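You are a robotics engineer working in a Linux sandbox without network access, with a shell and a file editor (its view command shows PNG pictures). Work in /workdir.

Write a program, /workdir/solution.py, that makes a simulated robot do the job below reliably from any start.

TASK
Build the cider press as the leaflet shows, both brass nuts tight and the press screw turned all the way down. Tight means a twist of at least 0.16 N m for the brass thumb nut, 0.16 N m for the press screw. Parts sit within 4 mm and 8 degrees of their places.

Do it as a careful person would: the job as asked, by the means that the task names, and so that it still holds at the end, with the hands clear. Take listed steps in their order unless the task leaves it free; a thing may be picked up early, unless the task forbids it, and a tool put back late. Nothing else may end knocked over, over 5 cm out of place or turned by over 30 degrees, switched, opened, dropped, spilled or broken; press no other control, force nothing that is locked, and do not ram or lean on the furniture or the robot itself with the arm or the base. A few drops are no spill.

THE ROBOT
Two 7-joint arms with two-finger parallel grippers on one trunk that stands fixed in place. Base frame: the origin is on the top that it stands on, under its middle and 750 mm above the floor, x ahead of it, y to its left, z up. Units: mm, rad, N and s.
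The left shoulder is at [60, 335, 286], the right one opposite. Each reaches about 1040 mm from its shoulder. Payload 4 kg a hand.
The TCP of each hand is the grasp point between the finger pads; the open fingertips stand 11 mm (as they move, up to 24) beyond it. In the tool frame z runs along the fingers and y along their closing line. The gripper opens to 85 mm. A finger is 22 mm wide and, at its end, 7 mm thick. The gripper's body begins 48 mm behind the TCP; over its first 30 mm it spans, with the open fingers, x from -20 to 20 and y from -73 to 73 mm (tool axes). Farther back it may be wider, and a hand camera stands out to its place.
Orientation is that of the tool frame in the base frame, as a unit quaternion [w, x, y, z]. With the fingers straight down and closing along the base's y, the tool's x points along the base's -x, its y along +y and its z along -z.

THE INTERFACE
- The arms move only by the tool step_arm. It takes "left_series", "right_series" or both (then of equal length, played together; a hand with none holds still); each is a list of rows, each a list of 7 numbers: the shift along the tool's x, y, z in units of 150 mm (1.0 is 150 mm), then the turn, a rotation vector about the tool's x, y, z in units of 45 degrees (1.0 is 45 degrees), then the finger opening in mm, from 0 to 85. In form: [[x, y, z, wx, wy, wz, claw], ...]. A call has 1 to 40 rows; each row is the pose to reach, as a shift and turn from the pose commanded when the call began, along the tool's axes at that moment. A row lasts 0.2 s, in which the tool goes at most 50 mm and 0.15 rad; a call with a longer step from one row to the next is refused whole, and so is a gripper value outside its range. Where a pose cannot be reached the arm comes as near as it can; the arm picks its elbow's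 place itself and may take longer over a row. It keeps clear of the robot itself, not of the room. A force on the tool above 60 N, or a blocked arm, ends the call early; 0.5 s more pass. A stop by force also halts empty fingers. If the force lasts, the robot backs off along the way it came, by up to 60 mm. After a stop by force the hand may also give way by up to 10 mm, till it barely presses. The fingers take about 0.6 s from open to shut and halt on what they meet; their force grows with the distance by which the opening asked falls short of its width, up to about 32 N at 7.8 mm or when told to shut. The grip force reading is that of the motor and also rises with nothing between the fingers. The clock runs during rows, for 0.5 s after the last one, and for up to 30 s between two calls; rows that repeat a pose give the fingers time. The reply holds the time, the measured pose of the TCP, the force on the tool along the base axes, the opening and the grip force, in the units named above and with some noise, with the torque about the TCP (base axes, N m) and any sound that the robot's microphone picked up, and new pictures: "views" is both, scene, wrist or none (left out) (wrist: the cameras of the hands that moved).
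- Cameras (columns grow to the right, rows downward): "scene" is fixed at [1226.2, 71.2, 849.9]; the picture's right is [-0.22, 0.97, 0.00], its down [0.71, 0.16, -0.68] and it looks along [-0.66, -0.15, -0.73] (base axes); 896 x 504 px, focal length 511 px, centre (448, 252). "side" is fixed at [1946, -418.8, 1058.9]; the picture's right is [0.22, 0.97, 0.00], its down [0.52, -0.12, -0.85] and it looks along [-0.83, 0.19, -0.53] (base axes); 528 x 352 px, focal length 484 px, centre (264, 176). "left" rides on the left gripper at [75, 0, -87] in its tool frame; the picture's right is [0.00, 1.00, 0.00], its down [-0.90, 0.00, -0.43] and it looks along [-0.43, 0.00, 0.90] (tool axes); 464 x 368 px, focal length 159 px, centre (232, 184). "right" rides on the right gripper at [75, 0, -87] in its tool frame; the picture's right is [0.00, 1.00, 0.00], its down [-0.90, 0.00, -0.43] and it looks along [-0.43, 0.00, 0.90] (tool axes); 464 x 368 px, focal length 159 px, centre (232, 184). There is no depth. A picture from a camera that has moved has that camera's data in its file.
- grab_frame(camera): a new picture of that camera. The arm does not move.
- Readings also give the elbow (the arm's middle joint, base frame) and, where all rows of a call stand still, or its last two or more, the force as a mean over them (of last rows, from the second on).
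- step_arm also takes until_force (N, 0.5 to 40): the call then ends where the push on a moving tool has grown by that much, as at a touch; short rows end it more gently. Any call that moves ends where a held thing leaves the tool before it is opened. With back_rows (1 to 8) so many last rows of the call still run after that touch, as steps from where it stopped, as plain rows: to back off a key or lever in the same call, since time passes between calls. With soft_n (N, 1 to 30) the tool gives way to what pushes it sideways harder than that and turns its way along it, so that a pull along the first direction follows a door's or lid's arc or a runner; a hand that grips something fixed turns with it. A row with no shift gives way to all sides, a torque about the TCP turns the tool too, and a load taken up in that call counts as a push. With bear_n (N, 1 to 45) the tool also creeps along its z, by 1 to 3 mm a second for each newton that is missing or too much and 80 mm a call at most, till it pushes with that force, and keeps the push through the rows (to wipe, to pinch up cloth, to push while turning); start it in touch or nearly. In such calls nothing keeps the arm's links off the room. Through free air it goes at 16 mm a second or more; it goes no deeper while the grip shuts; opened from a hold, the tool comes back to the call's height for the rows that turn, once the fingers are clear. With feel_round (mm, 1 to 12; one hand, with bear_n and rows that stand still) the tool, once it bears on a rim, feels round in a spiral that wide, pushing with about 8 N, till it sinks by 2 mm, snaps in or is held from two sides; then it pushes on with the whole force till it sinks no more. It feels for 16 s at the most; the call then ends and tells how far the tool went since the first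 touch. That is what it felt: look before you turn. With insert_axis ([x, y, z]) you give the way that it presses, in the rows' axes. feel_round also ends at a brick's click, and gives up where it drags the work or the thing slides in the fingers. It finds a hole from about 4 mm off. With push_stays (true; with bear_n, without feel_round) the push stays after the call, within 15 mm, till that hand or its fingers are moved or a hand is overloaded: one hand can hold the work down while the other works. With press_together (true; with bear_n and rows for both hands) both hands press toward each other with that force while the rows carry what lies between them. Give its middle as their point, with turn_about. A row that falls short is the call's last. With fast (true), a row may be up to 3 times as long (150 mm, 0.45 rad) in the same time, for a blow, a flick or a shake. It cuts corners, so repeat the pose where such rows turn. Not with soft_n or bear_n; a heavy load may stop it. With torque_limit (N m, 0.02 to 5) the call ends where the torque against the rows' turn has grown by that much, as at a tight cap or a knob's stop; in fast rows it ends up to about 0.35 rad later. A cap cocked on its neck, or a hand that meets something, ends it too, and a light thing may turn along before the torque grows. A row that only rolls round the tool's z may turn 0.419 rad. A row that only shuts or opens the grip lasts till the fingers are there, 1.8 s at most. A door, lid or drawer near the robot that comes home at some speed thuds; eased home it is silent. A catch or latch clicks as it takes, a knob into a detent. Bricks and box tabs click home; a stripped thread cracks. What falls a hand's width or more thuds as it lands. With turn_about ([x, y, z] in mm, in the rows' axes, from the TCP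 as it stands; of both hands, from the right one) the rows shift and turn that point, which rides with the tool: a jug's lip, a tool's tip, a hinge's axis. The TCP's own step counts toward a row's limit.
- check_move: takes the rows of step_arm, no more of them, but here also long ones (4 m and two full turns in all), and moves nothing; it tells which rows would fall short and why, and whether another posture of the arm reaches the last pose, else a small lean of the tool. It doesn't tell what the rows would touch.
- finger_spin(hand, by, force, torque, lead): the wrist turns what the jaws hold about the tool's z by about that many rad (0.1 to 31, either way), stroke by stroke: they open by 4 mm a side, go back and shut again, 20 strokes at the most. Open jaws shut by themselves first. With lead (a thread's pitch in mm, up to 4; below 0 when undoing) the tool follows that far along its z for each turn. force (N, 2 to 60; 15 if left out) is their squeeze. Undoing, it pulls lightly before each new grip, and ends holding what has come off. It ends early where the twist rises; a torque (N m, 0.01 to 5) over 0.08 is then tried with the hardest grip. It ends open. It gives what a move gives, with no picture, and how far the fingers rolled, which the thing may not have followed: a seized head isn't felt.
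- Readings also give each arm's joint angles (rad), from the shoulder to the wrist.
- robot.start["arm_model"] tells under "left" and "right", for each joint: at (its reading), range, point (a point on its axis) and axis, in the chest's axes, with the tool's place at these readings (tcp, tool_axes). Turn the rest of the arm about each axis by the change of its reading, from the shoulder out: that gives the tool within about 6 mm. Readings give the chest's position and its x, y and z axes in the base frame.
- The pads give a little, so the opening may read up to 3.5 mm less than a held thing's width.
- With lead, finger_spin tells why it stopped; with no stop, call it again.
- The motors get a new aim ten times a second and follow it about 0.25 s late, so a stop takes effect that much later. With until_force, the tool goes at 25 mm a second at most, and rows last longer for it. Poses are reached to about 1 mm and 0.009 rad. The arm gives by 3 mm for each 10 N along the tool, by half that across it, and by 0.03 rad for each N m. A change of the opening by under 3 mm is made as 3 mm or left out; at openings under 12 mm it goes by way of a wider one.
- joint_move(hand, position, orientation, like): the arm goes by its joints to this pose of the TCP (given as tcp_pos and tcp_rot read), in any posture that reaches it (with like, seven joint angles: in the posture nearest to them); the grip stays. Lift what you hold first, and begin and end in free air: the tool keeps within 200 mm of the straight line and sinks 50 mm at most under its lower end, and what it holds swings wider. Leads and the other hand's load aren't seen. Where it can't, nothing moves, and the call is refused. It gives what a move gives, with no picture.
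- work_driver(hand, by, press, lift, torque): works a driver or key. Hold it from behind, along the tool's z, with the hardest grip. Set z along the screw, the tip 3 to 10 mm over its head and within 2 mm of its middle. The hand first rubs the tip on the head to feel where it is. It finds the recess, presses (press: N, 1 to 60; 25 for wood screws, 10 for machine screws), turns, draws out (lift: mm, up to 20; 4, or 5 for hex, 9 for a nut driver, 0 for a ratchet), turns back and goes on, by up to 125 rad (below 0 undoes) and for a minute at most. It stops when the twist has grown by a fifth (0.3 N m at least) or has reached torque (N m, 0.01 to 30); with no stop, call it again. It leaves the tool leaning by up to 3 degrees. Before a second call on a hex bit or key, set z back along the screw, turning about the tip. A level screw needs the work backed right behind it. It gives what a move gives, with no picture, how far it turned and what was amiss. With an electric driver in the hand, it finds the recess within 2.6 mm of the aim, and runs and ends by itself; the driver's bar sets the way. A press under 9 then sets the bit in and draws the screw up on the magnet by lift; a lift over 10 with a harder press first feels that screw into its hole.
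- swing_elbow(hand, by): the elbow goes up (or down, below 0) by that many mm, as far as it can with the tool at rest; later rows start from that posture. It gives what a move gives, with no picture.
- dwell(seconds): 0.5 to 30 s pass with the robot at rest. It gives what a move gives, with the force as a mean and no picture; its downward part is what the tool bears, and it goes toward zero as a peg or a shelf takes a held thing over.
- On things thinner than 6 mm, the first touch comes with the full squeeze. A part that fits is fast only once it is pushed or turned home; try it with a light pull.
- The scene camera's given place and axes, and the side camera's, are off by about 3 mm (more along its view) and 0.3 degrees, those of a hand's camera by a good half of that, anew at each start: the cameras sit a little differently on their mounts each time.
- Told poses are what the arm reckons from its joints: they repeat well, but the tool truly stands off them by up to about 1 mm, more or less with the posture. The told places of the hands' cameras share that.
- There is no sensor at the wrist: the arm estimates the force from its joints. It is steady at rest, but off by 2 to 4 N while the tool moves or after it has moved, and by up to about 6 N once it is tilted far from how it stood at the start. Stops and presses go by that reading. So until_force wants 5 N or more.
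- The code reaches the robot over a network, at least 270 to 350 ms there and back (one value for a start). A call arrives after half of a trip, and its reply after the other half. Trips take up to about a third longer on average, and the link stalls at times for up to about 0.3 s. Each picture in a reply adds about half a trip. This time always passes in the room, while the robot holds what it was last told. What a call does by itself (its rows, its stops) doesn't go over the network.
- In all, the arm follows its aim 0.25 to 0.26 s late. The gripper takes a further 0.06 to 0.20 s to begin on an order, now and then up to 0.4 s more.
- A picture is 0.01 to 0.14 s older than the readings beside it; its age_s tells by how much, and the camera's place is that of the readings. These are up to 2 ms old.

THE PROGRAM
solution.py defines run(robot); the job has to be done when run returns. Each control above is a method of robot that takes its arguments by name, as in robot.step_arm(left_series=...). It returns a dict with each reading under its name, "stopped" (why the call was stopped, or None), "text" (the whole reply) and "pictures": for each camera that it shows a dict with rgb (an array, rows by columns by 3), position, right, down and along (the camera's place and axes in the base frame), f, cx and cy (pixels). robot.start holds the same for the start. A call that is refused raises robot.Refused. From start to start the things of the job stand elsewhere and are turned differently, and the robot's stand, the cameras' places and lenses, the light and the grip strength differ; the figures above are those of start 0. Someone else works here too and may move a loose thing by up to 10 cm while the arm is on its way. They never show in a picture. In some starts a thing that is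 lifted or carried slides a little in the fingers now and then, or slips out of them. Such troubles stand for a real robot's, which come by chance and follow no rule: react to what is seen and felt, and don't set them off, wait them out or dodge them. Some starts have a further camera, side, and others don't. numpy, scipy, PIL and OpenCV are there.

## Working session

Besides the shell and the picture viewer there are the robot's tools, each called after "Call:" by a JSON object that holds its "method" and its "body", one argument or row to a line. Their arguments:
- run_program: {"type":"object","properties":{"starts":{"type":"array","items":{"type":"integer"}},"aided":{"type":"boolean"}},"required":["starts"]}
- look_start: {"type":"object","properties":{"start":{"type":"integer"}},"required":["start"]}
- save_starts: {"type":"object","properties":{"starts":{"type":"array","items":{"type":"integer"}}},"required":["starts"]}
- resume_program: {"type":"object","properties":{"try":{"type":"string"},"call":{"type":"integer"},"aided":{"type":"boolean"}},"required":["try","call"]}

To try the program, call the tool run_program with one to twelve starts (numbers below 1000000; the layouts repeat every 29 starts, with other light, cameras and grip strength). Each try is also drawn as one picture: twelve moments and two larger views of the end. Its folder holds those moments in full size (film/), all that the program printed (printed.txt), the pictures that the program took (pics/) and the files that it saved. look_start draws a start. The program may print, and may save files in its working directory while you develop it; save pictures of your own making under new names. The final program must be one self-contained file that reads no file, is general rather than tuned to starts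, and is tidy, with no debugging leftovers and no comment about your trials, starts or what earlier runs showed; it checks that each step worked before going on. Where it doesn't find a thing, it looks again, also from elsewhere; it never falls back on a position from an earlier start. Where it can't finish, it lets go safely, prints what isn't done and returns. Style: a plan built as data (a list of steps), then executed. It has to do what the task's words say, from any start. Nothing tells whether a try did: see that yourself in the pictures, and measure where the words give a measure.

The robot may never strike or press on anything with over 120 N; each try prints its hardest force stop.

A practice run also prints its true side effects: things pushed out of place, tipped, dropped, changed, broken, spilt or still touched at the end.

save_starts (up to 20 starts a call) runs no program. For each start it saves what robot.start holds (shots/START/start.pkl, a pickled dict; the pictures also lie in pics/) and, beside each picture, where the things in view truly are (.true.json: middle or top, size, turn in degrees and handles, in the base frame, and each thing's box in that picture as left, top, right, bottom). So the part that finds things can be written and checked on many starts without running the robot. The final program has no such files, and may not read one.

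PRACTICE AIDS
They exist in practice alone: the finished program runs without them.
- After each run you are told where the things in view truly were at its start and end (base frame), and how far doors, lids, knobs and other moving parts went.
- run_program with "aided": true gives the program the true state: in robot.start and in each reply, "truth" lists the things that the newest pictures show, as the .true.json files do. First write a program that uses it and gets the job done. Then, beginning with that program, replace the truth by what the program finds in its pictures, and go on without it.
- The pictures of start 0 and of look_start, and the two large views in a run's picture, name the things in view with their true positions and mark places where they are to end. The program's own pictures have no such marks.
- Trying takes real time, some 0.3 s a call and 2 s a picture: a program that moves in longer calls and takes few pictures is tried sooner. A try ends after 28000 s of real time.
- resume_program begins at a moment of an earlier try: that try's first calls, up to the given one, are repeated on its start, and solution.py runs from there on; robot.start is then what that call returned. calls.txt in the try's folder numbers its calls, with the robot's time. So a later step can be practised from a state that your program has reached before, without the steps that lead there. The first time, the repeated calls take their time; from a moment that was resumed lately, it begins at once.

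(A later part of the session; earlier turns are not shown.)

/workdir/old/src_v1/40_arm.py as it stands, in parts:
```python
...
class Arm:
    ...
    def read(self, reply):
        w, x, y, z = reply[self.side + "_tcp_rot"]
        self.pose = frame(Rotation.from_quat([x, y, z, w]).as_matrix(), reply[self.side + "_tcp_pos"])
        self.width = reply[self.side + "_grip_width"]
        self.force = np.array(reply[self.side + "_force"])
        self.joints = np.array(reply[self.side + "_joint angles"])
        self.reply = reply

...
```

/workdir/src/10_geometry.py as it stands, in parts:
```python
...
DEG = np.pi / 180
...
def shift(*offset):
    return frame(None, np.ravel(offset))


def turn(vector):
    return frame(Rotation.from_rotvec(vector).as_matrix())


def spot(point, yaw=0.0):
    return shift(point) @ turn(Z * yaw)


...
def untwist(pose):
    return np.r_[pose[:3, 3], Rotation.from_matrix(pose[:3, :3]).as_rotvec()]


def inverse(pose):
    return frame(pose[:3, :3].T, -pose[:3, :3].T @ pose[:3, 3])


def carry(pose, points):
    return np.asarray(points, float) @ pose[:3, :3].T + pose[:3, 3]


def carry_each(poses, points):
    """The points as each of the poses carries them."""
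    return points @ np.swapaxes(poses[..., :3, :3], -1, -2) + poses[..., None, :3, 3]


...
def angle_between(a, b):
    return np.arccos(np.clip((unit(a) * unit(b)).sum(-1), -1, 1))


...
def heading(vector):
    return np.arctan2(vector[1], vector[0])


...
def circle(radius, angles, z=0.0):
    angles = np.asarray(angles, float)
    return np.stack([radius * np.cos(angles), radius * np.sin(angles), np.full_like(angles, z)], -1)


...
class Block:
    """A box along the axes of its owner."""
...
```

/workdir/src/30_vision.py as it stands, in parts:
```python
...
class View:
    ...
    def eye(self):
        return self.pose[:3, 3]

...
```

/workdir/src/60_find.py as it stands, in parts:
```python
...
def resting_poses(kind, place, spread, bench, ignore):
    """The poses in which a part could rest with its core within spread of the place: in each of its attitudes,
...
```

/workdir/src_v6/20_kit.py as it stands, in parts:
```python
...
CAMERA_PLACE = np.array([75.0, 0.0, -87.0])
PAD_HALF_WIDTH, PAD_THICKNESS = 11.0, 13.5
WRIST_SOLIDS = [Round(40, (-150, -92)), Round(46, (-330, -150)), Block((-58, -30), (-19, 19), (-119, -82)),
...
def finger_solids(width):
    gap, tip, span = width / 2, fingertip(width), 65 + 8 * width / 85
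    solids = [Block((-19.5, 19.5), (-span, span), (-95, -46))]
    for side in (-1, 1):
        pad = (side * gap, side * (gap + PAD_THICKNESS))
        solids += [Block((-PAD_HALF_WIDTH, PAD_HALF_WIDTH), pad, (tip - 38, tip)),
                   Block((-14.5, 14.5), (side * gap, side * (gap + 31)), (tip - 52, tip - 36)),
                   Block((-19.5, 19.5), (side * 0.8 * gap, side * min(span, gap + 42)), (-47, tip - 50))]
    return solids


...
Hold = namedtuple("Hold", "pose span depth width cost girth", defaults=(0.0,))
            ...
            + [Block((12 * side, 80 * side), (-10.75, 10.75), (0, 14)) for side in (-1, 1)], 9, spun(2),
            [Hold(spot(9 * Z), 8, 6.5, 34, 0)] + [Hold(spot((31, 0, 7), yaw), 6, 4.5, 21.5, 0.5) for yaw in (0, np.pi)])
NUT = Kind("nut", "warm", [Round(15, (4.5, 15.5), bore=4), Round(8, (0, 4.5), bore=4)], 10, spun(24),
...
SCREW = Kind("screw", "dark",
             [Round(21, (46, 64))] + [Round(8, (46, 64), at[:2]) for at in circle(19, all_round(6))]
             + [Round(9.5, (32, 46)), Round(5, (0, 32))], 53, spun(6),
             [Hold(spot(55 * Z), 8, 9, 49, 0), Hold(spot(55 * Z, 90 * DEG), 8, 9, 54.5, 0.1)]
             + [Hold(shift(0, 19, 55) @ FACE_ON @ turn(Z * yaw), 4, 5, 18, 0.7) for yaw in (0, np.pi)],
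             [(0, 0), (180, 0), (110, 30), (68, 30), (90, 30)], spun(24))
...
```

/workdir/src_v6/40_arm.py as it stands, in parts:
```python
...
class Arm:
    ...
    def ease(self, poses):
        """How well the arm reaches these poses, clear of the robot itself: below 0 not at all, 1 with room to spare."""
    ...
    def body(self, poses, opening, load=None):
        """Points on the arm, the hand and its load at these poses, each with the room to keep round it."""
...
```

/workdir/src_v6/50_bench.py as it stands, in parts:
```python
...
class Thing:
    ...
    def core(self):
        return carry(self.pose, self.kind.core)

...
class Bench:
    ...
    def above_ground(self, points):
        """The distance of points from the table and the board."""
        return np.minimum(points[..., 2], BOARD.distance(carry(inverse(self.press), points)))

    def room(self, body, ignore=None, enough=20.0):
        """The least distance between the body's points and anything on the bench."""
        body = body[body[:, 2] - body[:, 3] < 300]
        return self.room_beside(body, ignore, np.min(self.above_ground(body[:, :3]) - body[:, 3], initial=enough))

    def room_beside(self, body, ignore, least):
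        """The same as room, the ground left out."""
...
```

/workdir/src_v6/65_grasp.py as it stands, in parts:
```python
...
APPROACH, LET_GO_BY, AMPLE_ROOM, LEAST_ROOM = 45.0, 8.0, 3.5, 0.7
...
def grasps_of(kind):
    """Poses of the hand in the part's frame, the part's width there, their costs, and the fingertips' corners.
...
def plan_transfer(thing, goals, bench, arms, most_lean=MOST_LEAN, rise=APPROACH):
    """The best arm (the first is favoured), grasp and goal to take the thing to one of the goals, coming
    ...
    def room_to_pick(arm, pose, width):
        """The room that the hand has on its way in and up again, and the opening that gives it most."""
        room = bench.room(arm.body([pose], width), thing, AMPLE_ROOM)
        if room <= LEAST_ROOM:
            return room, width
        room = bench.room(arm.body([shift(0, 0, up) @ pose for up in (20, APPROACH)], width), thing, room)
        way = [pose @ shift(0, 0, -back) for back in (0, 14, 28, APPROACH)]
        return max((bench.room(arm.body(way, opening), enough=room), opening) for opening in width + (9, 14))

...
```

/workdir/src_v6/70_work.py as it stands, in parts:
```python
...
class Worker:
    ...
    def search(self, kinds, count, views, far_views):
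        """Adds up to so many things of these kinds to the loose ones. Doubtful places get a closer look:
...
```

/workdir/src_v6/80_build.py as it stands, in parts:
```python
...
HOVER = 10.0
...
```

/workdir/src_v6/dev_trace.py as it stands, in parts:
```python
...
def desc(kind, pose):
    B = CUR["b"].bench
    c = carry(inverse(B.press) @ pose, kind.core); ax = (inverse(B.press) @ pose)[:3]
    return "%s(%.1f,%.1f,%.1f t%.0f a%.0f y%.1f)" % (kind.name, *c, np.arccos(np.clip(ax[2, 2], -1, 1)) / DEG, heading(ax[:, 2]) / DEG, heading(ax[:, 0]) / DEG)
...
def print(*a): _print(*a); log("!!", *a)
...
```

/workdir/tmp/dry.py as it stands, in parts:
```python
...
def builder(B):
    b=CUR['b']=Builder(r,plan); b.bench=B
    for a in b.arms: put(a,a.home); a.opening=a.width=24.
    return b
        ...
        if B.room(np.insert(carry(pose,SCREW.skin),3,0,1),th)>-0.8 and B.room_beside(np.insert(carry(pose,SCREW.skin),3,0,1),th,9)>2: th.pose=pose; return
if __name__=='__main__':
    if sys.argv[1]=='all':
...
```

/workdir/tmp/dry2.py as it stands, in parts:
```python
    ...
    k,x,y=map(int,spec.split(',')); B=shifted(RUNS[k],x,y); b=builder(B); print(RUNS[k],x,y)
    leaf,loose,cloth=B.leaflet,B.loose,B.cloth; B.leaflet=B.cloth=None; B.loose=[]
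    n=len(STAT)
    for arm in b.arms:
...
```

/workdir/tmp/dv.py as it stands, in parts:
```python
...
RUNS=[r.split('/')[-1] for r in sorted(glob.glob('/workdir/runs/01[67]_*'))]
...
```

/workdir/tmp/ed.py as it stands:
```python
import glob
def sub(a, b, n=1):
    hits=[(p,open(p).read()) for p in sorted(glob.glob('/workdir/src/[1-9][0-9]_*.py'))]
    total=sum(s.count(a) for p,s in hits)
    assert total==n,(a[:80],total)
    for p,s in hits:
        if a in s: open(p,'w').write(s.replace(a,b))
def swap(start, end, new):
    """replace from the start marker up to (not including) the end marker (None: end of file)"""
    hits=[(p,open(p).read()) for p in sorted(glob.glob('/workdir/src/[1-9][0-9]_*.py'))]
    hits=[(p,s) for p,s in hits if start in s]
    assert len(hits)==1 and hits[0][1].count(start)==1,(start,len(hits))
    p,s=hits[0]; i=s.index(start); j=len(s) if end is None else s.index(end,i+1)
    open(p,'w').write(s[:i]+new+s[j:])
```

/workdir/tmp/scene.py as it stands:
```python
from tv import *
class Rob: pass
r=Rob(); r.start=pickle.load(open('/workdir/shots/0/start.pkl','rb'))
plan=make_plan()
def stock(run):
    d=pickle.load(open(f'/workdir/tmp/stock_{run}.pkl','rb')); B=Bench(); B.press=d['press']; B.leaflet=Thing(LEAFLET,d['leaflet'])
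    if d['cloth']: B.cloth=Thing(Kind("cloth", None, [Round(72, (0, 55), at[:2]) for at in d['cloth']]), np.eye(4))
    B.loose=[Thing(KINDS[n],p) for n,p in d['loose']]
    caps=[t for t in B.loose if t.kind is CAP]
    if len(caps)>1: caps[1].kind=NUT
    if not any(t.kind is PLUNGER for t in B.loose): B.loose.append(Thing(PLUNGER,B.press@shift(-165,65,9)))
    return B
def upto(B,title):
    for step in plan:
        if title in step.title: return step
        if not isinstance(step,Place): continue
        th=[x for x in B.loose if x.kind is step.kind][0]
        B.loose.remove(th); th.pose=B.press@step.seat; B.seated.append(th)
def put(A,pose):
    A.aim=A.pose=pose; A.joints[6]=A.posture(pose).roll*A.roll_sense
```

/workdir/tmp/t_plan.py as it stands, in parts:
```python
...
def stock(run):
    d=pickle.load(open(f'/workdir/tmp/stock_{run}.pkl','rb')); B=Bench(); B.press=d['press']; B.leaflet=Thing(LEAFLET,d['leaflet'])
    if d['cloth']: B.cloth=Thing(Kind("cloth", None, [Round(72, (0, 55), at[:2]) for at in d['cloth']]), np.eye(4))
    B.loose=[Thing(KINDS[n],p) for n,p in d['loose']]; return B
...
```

View /workdir/tmp/a.png

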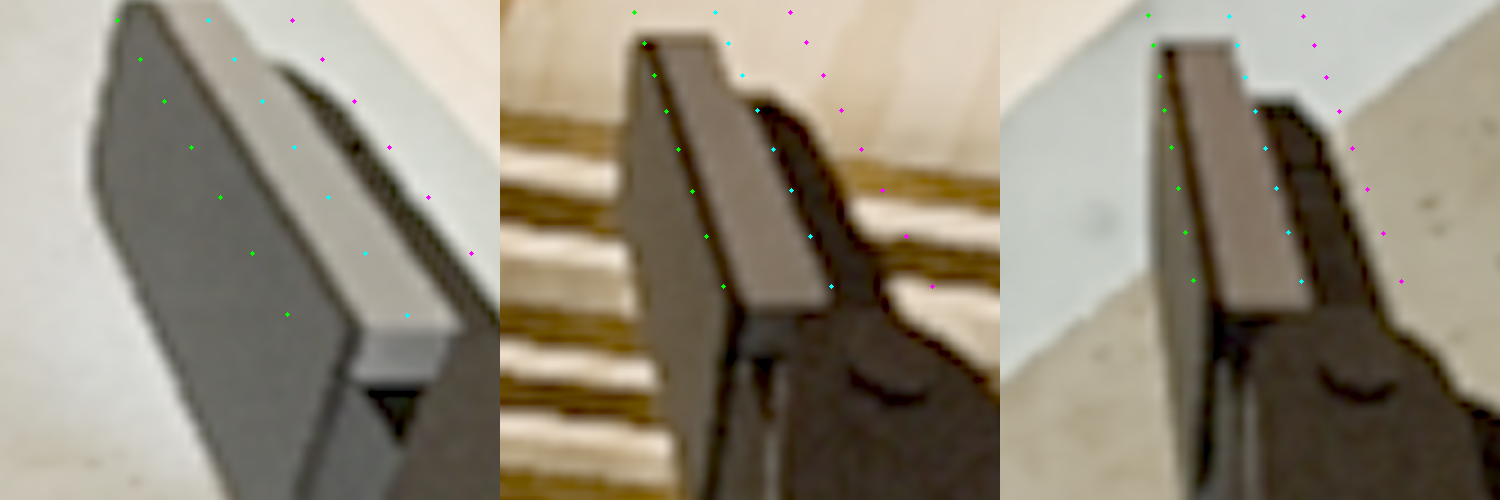

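```bash
cd /workdir && python - <<'EOF'
import glob,re
seen={}
for p in sorted(glob.glob('runs/*/log.txt')):
    s=int(re.search(r'start(\d+)',p).group(1))%29
    L=[l for l in open(p,errors='ignore') if l.startswith('STOCK')]
    F=[l for l in open(p,errors='ignore') if l.startswith('FIT')]
    if L: seen[s]=(p.split('/')[1],re.sub(r'\.\d| a[-\d]+','',L[0].strip())[9:], re.findall(r'[\d.]+',F[0])[:2] if F else '')
for s in sorted(seen): print(s,seen[s][2],seen[s][1][:230].replace('leaflet','').replace('cloth',''))
EOF
```

```text
0 ['484.6', '11.1'] s 12 nut(358,-165,15 t44 y178) nut(412,-53,13 t34 y44) cap(280,-153,17 t0 y-145) screw(-181,-22,33 t89 y170) plunger(-165,64,21 t0 y10) beam(264,-61,18 t0 y180) hoop(265,51,17 t0 y-0)  True  True
1 ['484.8', '81.21'] s 12 nut(298,-141,19 t0 y63) nut(362,-130,19 t0 y-22) cap(174,-119,17 t0 y-31) screw(-175,-170,24 t89 y-7) plunger(-165,64,21 t0 y-90) beam(265,-63,18 t0 y-0) hoop(265,50,17 t0 y-0)  True  True
2 ['484.27', '9.69'] s 12 nut(216,-127,19 t0 y149) cap(101,-165,13 t24 y-53) nut(374,-118,19 t0 y90) screw(-150,-145,33 t92 y-158) plunger(-166,64,21 t0 y-90) beam(264,-62,18 t0 y-179) hoop(264,51,17 t0 y0)  True  True
3 ['448.88', '46.57'] s 12 nut(260,-121,19 t0 y158) cap(213,-152,17 t0 y-28) nut(416,-20,10 t0 y-91) screw(-183,-115,33 t91 y12) plunger(-165,65,21 t0 y-89) beam(265,-63,18 t0 y179) hoop(265,50,17 t0 y-0)  True  True
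4 ['484.07', '10.34'] s 12 nut(311,-117,19 t0 y-5) cap(148,-122,17 t0 y95) nut(66,-165,12 t14 y32) screw(-65,182,25 t68 y-145) plunger(-165,65,21 t0 y-99) beam(264,-61,18 t0 y0) hoop(264,52,17 t0 y0)  True  True
5 ['484.37', '11.39'] s 12 nut(34,-163,15 t56 y-89) nut(325,-134,19 t0 y118) cap(179,-163,14 t24 y-76) screw(-205,-124,33 t90 y-176) plunger(-165,65,21 t0 y0) beam(264,-61,18 t0 y-0) hoop(264,52,17 t0 y0)  True  True
6 ['484.61', '10.3'] s 12 cap(137,-147,17 t0 y-22) nut(263,-167,13 t12 y-25) nut(366,-133,19 t0 y-116) screw(-147,-33,33 t91 y90) plunger(-94,-166,20 t9 y-0) beam(264,-63,18 t0 y-0) hoop(289,49,17 t0 y10)  True  True
7 ['484.42', '10.06'] s 12 nut(289,-142,19 t0 y59) cap(203,-160,15 t29 y-119) nut(429,-86,10 t0 y31) screw(-165,-69,62 t0 y-0) plunger(-165,65,21 t0 y-99) beam(264,-61,18 t0 y-0) hoop(264,52,17 t0 y-0)  True  True
8 ['485.24', '11.16'] s 12 cap(155,-137,17 t0 y-0) nut(382,-127,19 t0 y63) nut(254,-166,12 t12 y-119) screw(-66,-170,26 t76 y24) plunger(-165,64,21 t0 y140) beam(265,-62,18 t0 y-0) hoop(265,51,17 t0 y0)  True  True
9 ['483.9', '81.38'] s 12 cap(44,-147,17 t0 y64) nut(106,-164,16 t60 y-90) nut(312,-110,19 t0 y148) screw(-172,-98,33 t89 y170) plunger(-165,65,21 t0 y90) beam(429,-97,9 t0 y90) hoop(264,52,17 t0 y0)  True  True
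10 ['484.07', '10.57'] s 12 nut(117,-165,15 t57 y-148) cap(293,-134,17 t0 y5) nut(428,-131,10 t0 y158) screw(-59,-148,34 t92 y-149) plunger(-165,65,21 t0 y-80) beam(264,-61,18 t0 y-0) hoop(264,52,17 t0 y-0)  True  True
11 ['484.11', '81.48'] s 12 cap(217,-118,17 t0 y-21) nut(311,-151,19 t0 y64) nut(399,-122,19 t0 y-84) screw(-164,-69,62 t0 y-119) plunger(-164,66,21 t0 y40) beam(265,-60,18 t0 y-180) hoop(265,53,17 t0 y-0)  True  True
12 ['484.25', '82.'] s 12 cap(-297,4,32 t60 y170) nut(274,-144,19 t0 y90) nut(330,-120,19 t0 y-58) screw(-153,-32,34 t90 y105) plunger(-164,66,21 t0 y-80) beam(265,-62,18 t0 y-0) hoop(289,63,17 t0 y0)  True  True
13 ['485.24', '11.22'] s 12 nut(112,-153,19 t0 y63) cap(210,-112,17 t0 y34) nut(398,-59,19 t0 y-22) screw(42,123,34 t89 y80) plunger(-165,65,21 t0 y-80) beam(265,-61,18 t0 y-0) hoop(265,51,17 t0 y0)  True  True
14 ['484.75', '10.95'] s 12 nut(413,-79,14 t43 y0) nut(139,-115,19 t0 y-21) cap(199,-115,17 t0 y-90) screw(-177,-129,34 t91 y169) plunger(-165,65,21 t0 y-49) beam(265,-61,18 t0 y0) hoop(264,52,17 t0 y0)  True  True
15 ['483.99', '80.97'] s 12 nut(330,-120,19 t0 y56) cap(71,-162,14 t26 y-93) nut(247,-149,19 t0 y-22) screw(-171,-117,33 t91 y86) plunger(-165,65,21 t0 y-70) beam(265,-62,18 t0 y-0) hoop(265,51,17 t0 y0)  True  True
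16 ['483.91', '11.89'] s 12 nut(234,-110,19 t0 y157) nut(373,-117,19 t0 y-11) cap(62,-160,15 t27 y-151) screw(-62,-203,24 t91 y-63) plunger(-165,65,21 t0 y-90) beam(265,-60,18 t0 y0) hoop(265,53,17 t0 y0)  True  True
17 ['484.65', '10.37'] s 12 nut(115,-152,19 t0 y153) cap(196,-159,15 t31 y-126) nut(428,-118,10 t0 y-54) screw(-200,-98,33 t89 y-128) plunger(-165,65,21 t0 y-80) beam(265,-61,18 t0 y0) hoop(282,86,17 t0 y-2)  True  True
18 ['484.38', '9.69'] s 12 cap(203,-166,13 t23 y149) nut(120,-131,19 t0 y153) nut(373,-129,19 t0 y-28) screw(-222,-139,34 t91 y-121) plunger(-166,65,21 t0 y140) beam(264,-62,18 t0 y-0) hoop(264,51,17 t0 y-0)  True  True
19 ['484.31', '11.05'] s 12 cap(63,-163,14 t27 y-0) nut(142,-11,19 t0 y-174) nut(422,-134,10 t0 y158) screw(-99,-142,33 t92 y168) plunger(-165,65,21 t0 y60) beam(265,-61,18 t0 y-0) hoop(319,56,17 t0 y166)  True  True
20 ['484.31', '10.71'] s 12 nut(377,-166,15 t52 y-155) nut(328,-121,19 t0 y127) cap(190,-148,17 t0 y0) screw(-186,-124,33 t90 y-63) plunger(-166,65,21 t0 y-89) beam(263,-62,18 t0 y179) hoop(263,51,17 t0 y-0)  True  True
21 ['449.2', '45.97'] s 12 nut(181,-126,19 t0 y-120) cap(126,-149,17 t0 y-116) nut(428,-37,10 t0 y158) screw(-167,-135,33 t90 y122) plunger(-165,65,21 t0 y139) beam(265,-61,18 t0 y179) hoop(265,52,17 t0 y-0)  True  True
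22 ['483.93', '80.95'] s 12 nut(330,-151,19 t0 y63) cap(148,-115,17 t0 y-84) nut(426,-123,10 t0 y-26) screw(-59,-165,24 t89 y-6) plunger(-165,65,21 t0 y39) beam(264,-61,18 t0 y-0) hoop(264,51,17 t0 y-0)  True  True
23 ['484.44', '10.83'] s 12 cap(174,-119,17 t0 y-59) nut(225,-141,19 t0 y-111) nut(397,-17,19 t0 y30) screw(-165,-69,62 t0 y0) plunger(-165,65,21 t0 y79) beam(335,-75,18 t0 y-1) hoop(265,51,17 t0 y-0)  True  True
24 ['483.36', '81.03'] s 12 nut(377,-169,12 t34 y-47) nut(329,-121,19 t0 y148) cap(70,-161,15 t28 y-76) screw(-164,-129,34 t90 y-27) plunger(-165,65,21 t0 y-139) beam(264,-62,18 t0 y-0) hoop(264,51,17 t0 y-0)  True  True
25 ['519.97', '116.07'] s 12 cap(139,-122,17 t0 y90) nut(243,-145,19 t0 y61) screw(-204,-90,33 t89 y-120) plunger(-165,64,21 t0 y10) beam(264,-62,18 t0 y0) hoop(264,52,17 t0 y-0)  True  True
26 ['484.28', '10.6'] s 12 nut(354,-134,19 t0 y-111) nut(229,-165,12 t11 y119) cap(165,-7,17 t0 y153) screw(-183,-41,34 t89 y13) plunger(-165,65,21 t0 y-70) beam(328,-23,18 t0 y2) hoop(347,82,17 t0 y-2)  True  True
27 ['484.51', '10.67'] s 12 nut(268,-150,19 t0 y-84) cap(142,-146,17 t0 y149) nut(422,-106,10 t0 y63) screw(11,-190,25 t70 y-151) plunger(-165,65,21 t0 y-89) beam(264,-61,18 t0 y-180) hoop(264,52,17 t0 y0)  True  True
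28 ['449.37', '45.14'] s 12 cap(117,-146,17 t0 y-174) nut(294,-168,13 t35 y-41) nut(395,-58,19 t0 y-0) screw(-176,-142,33 t90 y-177) plunger(-165,64,21 t0 y-80) beam(265,-62,18 t0 y179) hoop(265,51,17 t0 y-0)  True  True
```

```bash
cd /workdir/tmp && cat > feas.py <<'EOF'
# pick feasibility of randomly displaced things: feas.py KINDS N
from dry import *
CENTRES=[(484,11),(484,81),(449,46),(520,117),(484,11)]
def case(kind,seed):
    rng=np.random.default_rng(seed); B=stock(RUNS[seed%len(RUNS)])
    move=shift(*(np.array(CENTRES[seed%5])-B.press[:2,3]),0); B.press=move@B.press
    for t in B.loose+[B.leaflet]+([B.cloth] if B.cloth else []): t.pose=move@t.pose
    step=upto(B,[s for s in plan if isinstance(s,Place) and s.kind is kind][0].title)
    th=[t for t in B.loose if t.kind is kind][0]
    while True:
        mode=rng.integers(4)
        x,y=[(rng.uniform(-230,440),rng.uniform(-200,-135)),(rng.uniform(385,445),rng.uniform(-170,150)),(rng.uniform(-230,440),rng.uniform(110,185)),(rng.uniform(-230,440),rng.uniform(-200,185))][mode]
        yaw=rng.uniform(0,7) if rng.random()<.6 else rng.integers(4)*np.pi/2+rng.normal()*.05
        K=copy.copy(kind); K.attitudes=[turn(Z*yaw)@(turn(Y*90*DEG)@turn(Z*30*DEG) if kind is SCREW else np.eye(4))@shift(-kind.core)]
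        P=resting_poses(K,carry(B.press,(x,y,0)),0.1,B,th).astype(float)
        pose=min(P,key=lambda p:carry(p,kind.core)[2]); pose=shift(pose[:3,3])@turn(untwist(pose)[3:])
        sk=np.insert(carry(pose,kind.skin),3,0,1)
        if carry(inverse(B.press),sk[:,:3])[:,1].min()>-228 and sk[:,2].min()<10.5 and B.room_beside(sk,th,9)>6: th.pose=pose; break
    return B,th,step
if __name__=='__main__':
  for name in sys.argv[1].split(','):
    kind=KINDS[name]; res=[]; t0=time.time()
    for seed in range(int(sys.argv[2])):
        B,th,step=case(kind,seed); b=builder(B)
        goals = shift(0, 0, step.let_go) @ B.press @ step.seat @ step.kind.fits
        tr=plan_transfer(th, goals, B, b.ready_arms, step.most_lean, step.mouth - step.let_go + HOVER); how=0
        if not tr: tr=plan_transfer(th,th.pose@kind.twins,B,b.arms,70*DEG); how=1 if tr else 2
        res.append(how)
        if how==2: print('   NONE',seed,re.sub(r'\.\d','',desc(B,th)),th.core[:2].round())
    print(name,np.bincount(res,minlength=3),'%.0fs'%(time.time()-t0))
EOF
(OMP_NUM_THREADS=1 timeout 570 python -u feas.py beam,hoop,screw 60 > b0.txt 2>&1 &  OMP_NUM_THREADS=1 timeout 570 python -u feas.py plunger,cap,nut 60 > b1.txt 2>&1; wait); cat b0.txt b1.txt | cut -c1-300
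```

```text
   NONE 3 beam(116,-172,9 t0 a0 y0) [724.  78.]
   NONE 5 beam(305,-167,16 t8 a-90 y21) [819. 108.]
   NONE 11 beam(403,-68,17 t8 a0 y51) [818. 317.]
   NONE 18 beam(438,133,17 t8 a90 y-180) [735. 522.]
   NONE 24 beam(415,10,9 t0 a0 y86) [771. 312.]
   NONE 38 beam(425,-42,9 t0 a0 y-93) [851. 387.]
   NONE 39 beam(-76,162,9 t0 a0 y-179) [315.  71.]
   NONE 48 beam(407,55,15 t28 a0 y-87) [769. 445.]
   NONE 49 beam(167,-174,9 t0 a0 y-2) [726.   5.]
   NONE 52 beam(425,13,9 t0 a0 y-92) [741. 356.]
   NONE 56 beam(428,4,16 t8 a-45 y12) [785. 386.]
   NONE 59 beam(421,-160,15 t28 a90 y-177) [895. 196.]
beam [44  4 12] 71s
   NONE 13 hoop(418,-154,16 t8 a-45 y-139) [925. 303.]
hoop [59  0  1] 266s
   NONE 1 screw(441,-70,24 t90 a-58 y32) [847. 343.]
   NONE 13 screw(434,-39,24 t90 a-48 y41) [855. 396.]
screw [27 31  2] 70s
plunger [60  0  0] 59s
cap [60  0  0] 113s
nut [41 19  0] 65s
```

```bash
cd /workdir/tmp && cat > e9.py <<'EOF'
from ed import *
sub('PAD_HALF_WIDTH, PAD_THICKNESS = 11.0, 13.5','PAD_HALF_WIDTH, PAD_THICKNESS = 11.0, 7.5')
sub('''                   Block((-14.5, 14.5), (side * gap''','''                   Block((-9, 9), (pad[1], side * (gap + 13.5)), (tip - 38, tip - 3)),
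                   Block((-14.5, 14.5), (side * gap''')
sub('''            [Hold(spot(9 * Z), 8, 6.5, 34, 0)] + [Hold(spot((31, 0, 7), yaw), 6, 4.5, 21.5, 0.5) for yaw in (0, np.pi)])''',
'''            [Hold(spot(9 * Z), 8, 6.5, 34, 0), Hold(spot(14.5 * Z), 3, 3.5, 34, 1.2)]
            + [Hold(spot((31, 0, 7), yaw), 6, 4.5, 21.5, 0.5) for yaw in (0, np.pi)])''')
sub('width + (9, 14))','width + (7, 9, 14))')
EOF
python e9.py; (OMP_NUM_THREADS=1 timeout 570 python -u feas.py beam 120 > b0.txt 2>&1 &  OMP_NUM_THREADS=1 timeout 570 python -u feas.py screw 120 > b1.txt 2>&1; wait); cat b0.txt b1.txt | cut -c1-300
```

```text
   NONE 3 beam(116,-172,9 t0 a0 y0) [724.  78.]
   NONE 11 beam(403,-68,17 t8 a0 y51) [818. 317.]
   NONE 18 beam(438,133,17 t8 a90 y-180) [735. 522.]
   NONE 56 beam(428,4,16 t8 a-45 y12) [785. 386.]
   NONE 68 beam(417,-70,18 t0 a0 y-177) [865. 362.]
   NONE 96 beam(414,150,9 t0 a0 y-33) [672. 479.]
   NONE 98 beam(437,-34,17 t8 a90 y-144) [854. 402.]
   NONE 108 beam(444,-110,9 t0 a0 y-119) [913. 353.]
   NONE 119 beam(421,-54,17 t8 a90 y34) [821. 270.]
beam [106   5   9] 152s
   NONE 1 screw(441,-70,24 t90 a-58 y32) [847. 343.]
   NONE 13 screw(434,-39,24 t90 a-48 y41) [855. 396.]
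   NONE 98 screw(402,-142,30 t72 a69 y43) [905. 301.]
   NONE 101 screw(420,-75,24 t90 a-37 y53) [835. 324.]
screw [76 40  4] 151s
```

```bash
cd /workdir/tmp && cat > why.py <<'EOF'
from feas import *
kind=KINDS[sys.argv[1]]
for seed in map(int,sys.argv[2:]):
    B,th,step=case(kind,seed); b=builder(B)
    grasps,widths,costs,corners=grasps_of(kind); P=th.pose@kind.twins@grasps[:,None]
    g=B.above_ground(carry_each(P,corners[:,None])).min(-1)>LEAST_ROOM; l=angle_between(P[...,:3,2],-Z)<72*DEG
    E=np.array([a.ease(P) for a in b.arms]); ok=g&l&(E>0)
    print(seed,desc(B,th),'ground',g.sum(),'lean',(g&l).sum(),'ease',ok.sum(),'max ease',E[:,g&l].max().round(2),[desc(B,t) for t in B.loose if t is not th and np.linalg.norm(t.core-th.core)<110])
    R=[]
    for a,gi,ti in np.argwhere(ok)[:400]:
        arm=b.arms[a]; body=arm.body([P[gi,ti]],widths[gi]); way=arm.body([P[gi,ti]@shift(0,0,-k) for k in (0,14,28,45)],widths[gi]+9)
        R.append((min(B.room(body,th),B.room(way)),(B.above_ground(way[:,:3])-way[:,3]).min(),B.room_beside(way,th,20),B.room_beside(way,None,20),widths[gi],angle_between(P[gi,ti,:3,2],-Z)/DEG,E[a,gi,ti]))
    for x in sorted(R)[::-1][:3]: print('     ',np.round(x,1))
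EOF
OMP_NUM_THREADS=1 timeout 570 python -u why.py beam 3 11 18 56 68 96 98 108 119
```

```text
3 beam(116.2,-172.0,9.0 t0 a0 y0.6) ground 76 lean 24 ease 14 max ease 1.0 []
      [-14.8   3.1 -14.8 -14.8  34.   10.    0.5]
      [-14.8   3.1 -14.8 -14.8  34.   10.    0.5]
      [-15.    3.1 -15.  -15.   34.   10.    0.5]
11 beam(403.5,-68.4,17.9 t8 a0 y51.3) ground 884 lean 590 ease 0 max ease -1.05 ['nut(428.0,-131.2,10.0 t0 a-40 y-149.9)']
18 beam(438.3,133.5,17.9 t8 a90 y-180.0) ground 974 lean 594 ease 165 max ease 1.0 []
      [-7.7 18.  -7.7 -7.7 34.   8.   0.7]
      [-8.6 16.9 -8.2 -8.2 34.   8.   0.7]
      [-9.2  7.2 -9.2 -9.2 21.5 40.7  0.1]
56 beam(428.5,4.1,16.8 t8 a-45 y12.5) ground 918 lean 626 ease 260 max ease 1.0 ['nut(412.7,-51.3,12.0 t28 a-7 y-0.1)']
      [-2.9  1.8 -2.9 -2.9 21.5 26.5  0.8]
      [-2.9  1.8 -2.9 -2.9 21.5 26.5  0.8]
      [-4.  14.6 -4.  -4.  34.  26.5  0.6]
68 beam(417.7,-70.5,18.0 t0 a0 y-177.2) ground 862 lean 516 ease 148 max ease 1.0 []
      [-3.8  2.9 -3.8 -3.8 21.5 40.   1. ]
      [-3.8  2.9 -3.8 -3.8 21.5 40.   1. ]
      [-4.9  2.9 -4.9 -4.9 21.5 30.   0.6]
96 beam(414.0,150.0,9.0 t0 a0 y-33.2) ground 490 lean 256 ease 55 max ease 1.0 []
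      [-9.5  3.  -9.5 -9.5 21.5 10.   0. ]
      [-11.    3.  -11.  -11.   21.5  10.    0.1]
      [-11.2   4.1 -11.2 -11.2  34.    0.    1. ]
98 beam(437.4,-34.9,17.4 t8 a90 y-144.5) ground 936 lean 638 ease 0 max ease -0.31 []
108 beam(444.9,-110.0,9.0 t0 a0 y-119.1) ground 606 lean 334 ease 0 max ease -1.73 ['nut(396.6,-16.2,19.0 t0 a19 y60.0)']
119 beam(421.7,-54.4,17.1 t8 a90 y34.4) ground 808 lean 542 ease 0 max ease -0.05 ['nut(396.6,-16.2,19.0 t0 a19 y60.0)']
```

```bash
cd /workdir/tmp && grep -h -B3 -A12 "no longer where" ../runs/0[23][1-8]*/log.txt | grep -E "no longer|locate (examine|leads)|take_hold" | sed -E 's/\.[0-9]( |,|\))/\1/g' | cut -c1-110 | head -90
```

```text
  locate examine 2 plunger(-164,67,13 t1 a-82 y10) 0.31 col 0.90 3.8s
!! put the plunger in: the plunger is no longer where it was
  locate examine 2 plunger(-164,67,12 t0 a-51 y10) 0.31 col 0.90 3.9s
!! put the plunger in: the plunger is no longer where it was
  locate examine 2 plunger(-164,66,21 t0 a-25 y0) 0.45 col 0.89 4.0s
  take_hold plunger sup 0.35 d [ 0.59  1.16 -0.  ] [-0.  0.  0.] 1
  locate examine 2 stave(27,80,20 t92 a0 y90) 0.32 col 0.69 0.6s
!! set stave 11: the stave is no longer where it was
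  locate examine 2 stave(29,81,20 t92 a0 y90) 0.33 col 0.67 0.6s
!! set stave 11: the stave is no longer where it was
  locate examine 2 nut(54,88,23 t62 a-93 y-89) 0.21 col 0.66 0.6s
  locate examine 2 cap(43,79,25 t86 a-90 y-90) 0.17 col 0.41 0.5s
!! put nut 2 on its post: the nut is no longer where it was
  locate examine 2 plunger(-163,63,27 t10 a-46 y-50) 0.22 col 0.69 3.8s
!! the plunger is no longer where it was
  locate examine 2 nut(213,-152,19 t0 a63 y30) 0.39 col 0.59 0.6s
  locate examine 2 cap(213,-152,17 t0 a-119 y-0) 0.53 col 0.48 0.5s
  take_hold cap sup 0.53 d [0.86 0.17 0.  ] [ 0. -0. -0.] 1
  locate examine 2 beam(264,-61,18 t0 a40 y-0) 0.57 1.7s
  take_hold beam sup 0.05 d [ 0.99 -0.64 -0.  ] [-0.01 -0.01 -2.76] 1
!! put the beam on the posts: the beam is no longer where it was
  locate leads 4 beam(306,22,18 t0 a-178 y-176) 0.53 14.9s
  locate examine 2 beam(306,22,18 t0 a24 y-176) 0.60 1.7s
  take_hold beam sup 0.65 d [ 0.47  0.53 -0.  ] [0.   0.   0.03] 1
  locate examine 2 stave(-239,60,20 t90 a89 y179) 0.30 1.0s
!! set stave 3: the stave is no longer where it was
  locate leads 4 stave(-238,60,20 t90 a90 y179) 0.55 13.0s
  locate examine 2 stave(-238,61,20 t90 a89 y179) 0.63 1.1s
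  take_hold stave sup 0.64 d [-1.   -0.52  0.27] [ 0.23 -0.    0.86] 1
  locate examine 2 stave(-51,-12,85 t3 a-54 y13) 0.29 0.6s
!! set stave 10: the stave is no longer where it was
  locate examine 2 stave(-167,-7,28 t85 a77 y166) 0.08 1.0s
!! set stave 7: the stave is no longer where it was
  locate leads 4 stave(-162,4,53 t0 a158 y142) 0.23 14.4s
  locate examine 2 stave(-162,4,53 t0 a-171 y144) 0.09 0.8s
!! set stave 7: the stave is no longer where it was
  locate leads 4 stave(-161,3,53 t0 a-147 y146) 0.40 14.1s
  locate examine 2 stave(-164,5,53 t0 a-144 y142) 0.28 0.8s
!! set stave 7: the stave is no longer where it was
  locate leads 4 stave(-161,4,53 t0 a161 y146) 0.25 10.3s
  locate examine 2 stave(-166,-1,32 t88 a77 y166) 0.11 1.0s
!! set stave 7: the stave is no longer where it was
  locate leads 4 stave(-162,4,53 t0 a146 y138) 0.26 12.8s
  locate leads 9 stave(-353,-72,71 t2 a-127 y6) 0.14 0.7s
  locate leads 9 stave(-332,48,53 t0 a-166 y1) 0.02 0.6s
  locate leads 9 stave(-338,-25,73 t0 a-133 y91) 0.09 0.6s
  locate leads 9 stave(10,72,51 t34 a-49 y90) 0.08 1.0s
  locate leads 9 stave(-172,90,63 t28 a-52 y82) 0.04 1.1s
  locate examine 2 stave(-362,-15,108 t88 a74 y164) 0.07 0.7s
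!! set stave 7: the stave is no longer where it was
  locate examine 2 stave(3,82,54 t6 a-165 y90) 0.07 0.8s
!! set stave 11: the stave is no longer where it was
  locate leads 4 stave(20,83,20 t90 a-0 y89) 0.07 10.5s
  locate leads 4 stave(-18,75,53 t22 a-114 y90) 0.06 12.1s
  locate leads 4 stave(-276,-87,30 t103 a12 y-143) 0.09 12.6s
  locate leads 4 stave(-281,-81,53 t0 a-17 y-0) 0.09 13.1s
  locate leads 9 stave(-273,-78,53 t12 a-159 y1) 0.25 0.7s
  locate leads 9 stave(-272,-80,69 t6 a-105 y1) 0.17 0.7s
  locate leads 9 stave(-24,49,127 t91 a18 y107) 0.08 1.5s
  locate leads 9 stave(60,-16,86 t1 a-137 y151) 0.09 0.8s
  locate leads 9 stave(-63,-14,82 t1 a16 y6) 0.10 1.2s
  locate leads 9 stave(28,-82,54 t14 a45 y-5) 0.20 0.5s
  locate examine 2 stave(-279,-68,28 t86 a162 y95) 0.05 1.0s
!! set stave 11: the stave is no longer where it was
  locate leads 4 stave(-278,-79,28 t83 a177 y157) 0.17 11.4s
  locate leads 4 stave(34,73,65 t20 a-137 y90) 0.06 13.1s
  locate leads 4 stave(-43,75,53 t25 a-51 y90) 0.06 12.8s
  locate leads 4 stave(-286,-79,66 t8 a-164 y-1) 0.21 11.6s
  locate leads 4 stave(-267,-86,57 t17 a142 y33) 0.11 11.7s
  locate leads 9 stave(-278,-87,63 t7 a-64 y-0) 0.12 0.8s
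  locate leads 9 stave(42,-23,124 t85 a78 y167) 0.04 1.0s
  locate leads 9 stave(-278,-88,63 t8 a-68 y-0) 0.11 0.8s
  locate leads 9 stave(-182,84,64 t23 a-23 y124) 0.04 1.1s
  locate leads 9 stave(-188,61,33 t89 a101 y-168) 0.04 1.2s
  locate examine 2 stave(7,83,22 t91 a0 y89) 0.02 0.8s
!! set stave 11: the stave is no longer where it was
  locate leads 4 stave(-14,66,84 t1 a65 y63) 0.10 10.4s
  locate leads 4 stave(-286,-81,66 t6 a-177 y1) 0.16 10.1s
  locate leads 4 stave(-127,80,65 t1 a18 y27) 0.06 10.3s
  locate leads 4 stave(-185,41,64 t7 a-22 y139) 0.05 11.1s
  locate leads 4 stave(-286,-79,59 t7 a-167 y-4) 0.19 10.0s
  locate leads 4 stave(-281,-82,53 t0 a180 y-0) 0.13 11.1s
  locate leads 9 stave(-43,14,123 t96 a30 y120) 0.10 1.0s
  locate leads 9 stave(-196,67,64 t17 a-63 y153) 0.04 1.1s
  locate leads 9 stave(-275,-78,24 t89 a176 y-141) 0.22 0.8s
  locate examine 2 stave(6,82,23 t89 a0 y90) 0.02 0.9s
!! set stave 11: the stave is no longer where it was
  locate leads 4 stave(3,44,85 t7 a-140 y85) 0.08 13.4s
  locate leads 4 stave(-120,52,38 t95 a107 y-163) 0.05 11.1s
  locate leads 4 stave(-278,-79,28 t98 a-2 y158) 0.20 10.2s
```

```bash
cd /workdir/tmp && python - <<'EOF'
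s=open('feas.py').read()
s=s.replace("    move=shift(","    B.cloth=None\n    move=shift(")
s=s.replace("        K=copy.copy(kind)","""        if os.environ.get('MOVED'):
            loc=inverse(B.press)@th.pose; x,y,_=carry(loc,kind.core)+circle(rng.uniform(60,100),rng.uniform(0,7)); yaw=heading(loc[:3,2 if kind is SCREW else 0])+rng.normal()*.25
            if x>445 or y<-205: continue
        K=copy.copy(kind)""")
open('feas.py','w').write(s)
EOF
export MOVED=1; (OMP_NUM_THREADS=1 timeout 570 python -u feas.py beam,screw,plunger 110 > b0.txt 2>&1 &  OMP_NUM_THREADS=1 timeout 570 python -u feas.py nut,cap,hoop 70 > b1.txt 2>&1; wait); cat b0.txt b1.txt | cut -c1-300
```

```text
   NONE 9 beam(397,-71,18 t0 a0 y35) [816. 240.]
   NONE 86 beam(385,-156,17 t8 a-90 y-14) [867. 242.]
beam [100   8   2] 131s
screw [89 21  0] 183s
plunger [110   0   0] 109s
nut [23 47  0] 83s
cap [70  0  0] 164s
hoop [70  0  0] 217s
```

```bash
cd /workdir && grep -A4 "  drag (" runs/*/log.txt | cut -c1-200 | head -40; grep -h "feel touch" runs/032_start30/log.txt | cut -c1-120 | tail -12
```

```text
runs/025_start3/log.txt:  drag ('left', array([ 1.22, 94.99,  0.  ])) 18s
runs/025_start3/log.txt-  feel touch [-238.75  -18.25   54.9 ] left 5.1 F [0.6, -0.1, 0.1]
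runs/025_start3/log.txt-    off [0.7  4.24 0.08] [-14.56   0.25  -0.01] [ 1.47  0.67  0.45  1.9  -0.45  0.66 -1.28]
runs/025_start3/log.txt-    off [-0.96 -3.6   4.86] [12.11  1.16  0.01] [ 1.51  0.6   0.49  1.87 -0.39  0.77 -1.33]
runs/025_start3/log.txt-    off [-1.56 -0.23  1.5 ] [-2.45 -1.41  0.31] [ 1.41  0.43  0.23  1.93 -0.14  0.8  -0.57]
--
runs/025_start3/log.txt:  drag ('left', array([-31.1 , -16.06,   0.  ])) 1s
runs/025_start3/log.txt-  feel touch [-154.13  -25.09   42.8 ] left 5.0 F [1.1, -0.4, 2.6]
runs/025_start3/log.txt-    off [ 3.13 -1.19 -0.1 ] [ 0.  2. -2.] [ 1.12  0.82  0.21  1.54 -0.21  0.81 -0.82]
runs/025_start3/log.txt-    off [-2.61  0.82  4.79] [-0. -2.  2.] [ 1.13  0.76  0.22  1.52 -0.19  0.89 -0.84]
runs/025_start3/log.txt-    off [-0.61 -0.02  1.89] [-6. -2.  0.] [ 1.18  0.7   0.21  1.58 -0.18  0.88 -0.89]
--
runs/025_start3/log.txt:  drag ('left', array([10.78, 33.3 ,  0.  ])) 1s
runs/025_start3/log.txt-  feel touch [-178.85  -38.94   42.9 ] left 5.1 F [-0.4, -1.7, -0.5]
runs/025_start3/log.txt-    off [ 2.34  4.11 -0.11] [-11.99   6.02   0.01] [ 1.1   0.76  0.2   1.69 -0.21  0.7  -0.79]
runs/025_start3/log.txt-    off [-2.34 -3.86  6.75] [10.   -4.01 -2.  ] [ 1.11  0.69  0.21  1.67 -0.19  0.81 -0.81]
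runs/025_start3/log.txt-    off [ 0.14 -0.59  3.21] [ 0.37 -2.34  0.25] [ 1.08  0.92  0.18  1.28 -0.21  1.31 -0.86]
--
runs/025_start3/log.txt:  drag ('left', array([-10.09, -33.51,   0.  ])) 1s
runs/025_start3/log.txt-  feel touch [-169.21   -9.63   42.7 ] left 4.9 F [0.3, -0.8, 0.5]
runs/025_start3/log.txt-    off [0.7 0.7 3.6] [-2.  2.  0.] [ 1.08  0.75  0.17  1.52 -0.15  0.88 -0.86]
runs/025_start3/log.txt-    off [-0.09  0.63  2.55] [ 2.83 -4.9  -1.62] [ 1.04  0.73  0.03  1.66 -0.03  0.76 -0.47]
runs/025_start3/log.txt-  locate examine 2 stave(-177.0,-35.4,14.0 t90 a28 y139.1) 0.58 2.0s
--
runs/025_start3/log.txt:  drag ('left', array([10.18, 33.49,  0.  ])) 1s
runs/025_start3/log.txt-  feel touch [-176.72  -35.7    43.  ] left 5.2 F [1.4, 0.1, 0.9]
runs/025_start3/log.txt-    off [1.79 3.72 0.29] [-11.98   8.02   2.02] [ 1.06  0.75  0.14  1.7  -0.16  0.69 -0.83]
runs/025_start3/log.txt-    off [-1.75 -3.86  5.75] [ 9.98 -6.03 -0.02] [ 1.07  0.68  0.16  1.68 -0.14  0.8  -0.84]
runs/025_start3/log.txt-    off [-0.91  0.12  2.63] [ 2.69 -4.24 -4.91] [ 0.99  0.63 -0.03  1.42  0.1   1.23 -0.14]
--
runs/025_start3/log.txt:  drag ('left', array([ -9.82, -33.59,   0.  ])) 1s
runs/025_start3/log.txt-  feel touch [-168.28   -5.46   42.8 ] left 5.0 F [0.1, -0.2, 0.1]
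runs/025_start3/log.txt-    off [-0.11 -0.8   4.  ] [-2.  0. -2.] [ 1.04  0.74  0.1   1.53 -0.09  0.87 -0.91]
runs/025_start3/log.txt-!! set stave 3: the stave could not be stood upright
runs/025_start3/log.txt-    off [-0.15  0.34  1.68] [ 1.11  0.   -0.89] [ 1.04  0.68  0.1   1.48 -0.08  0.98 -0.92]
--
runs/025_start3/log.txt:  drag ('left', array([ 9.91, 33.57,  0.  ])) 1s
runs/025_start3/log.txt-  feel touch [-176.22  -34.5    42.9 ] left 5.1 F [0.5, -1.4, 0.1]
runs/025_start3/log.txt-    off [2.11 3.5  0.  ] [-12.01   5.98   1.99] [ 1.02  0.74  0.07  1.71 -0.08  0.68 -0.91]
runs/025_start3/log.txt-    off [-1.44 -2.96  5.15] [10.01 -5.98 -2.  ] [ 1.03  0.68  0.08  1.68 -0.07  0.79 -0.92]
  feel touch [ 0.29  0.17 41.9 ] left 5.9 F [2.0, 2.2, 2.4]
  feel touch [ -0.55  -0.37 119.9 ] left 5.9 F [1.3, 0.5, 0.8]
  feel touch [  0.46  -0.78 150.7 ] left 5.7 F [1.3, 0.1, -2.3]
  feel touch [210.04 -89.73   9.16] left 6.2 F [0.0, -0.1, 2.2]
  feel touch [-86.26  -1.04 172.9 ] left 6.4 F [1.0, 1.1, 1.8]
  feel touch [-85.74  -0.8  199.3 ] left 4.0 F [1.6, -0.6, 1.1]
  feel touch [210.04 -89.99   8.78] left 5.8 F [-0.3, 0.4, 1.8]
  feel touch [ 86.13  -1.56 172.99] left 6.5 F [1.2, -0.5, 2.2]
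  feel touch [ 86.16  -1.64 199.3 ] left 4.0 F [2.1, 1.7, -0.4]
  feel touch [  0.89   1.27 166.57] left 27.6 F [-0.6, 1.5, -1.2]
  feel touch [ -0.12   1.41 145.57] left 6.6 F [0.9, -0.4, -0.9]
  feel touch [  0.4    1.15 212.5 ] left 4.3 F [-0.8, 0.6, -1.2]
```

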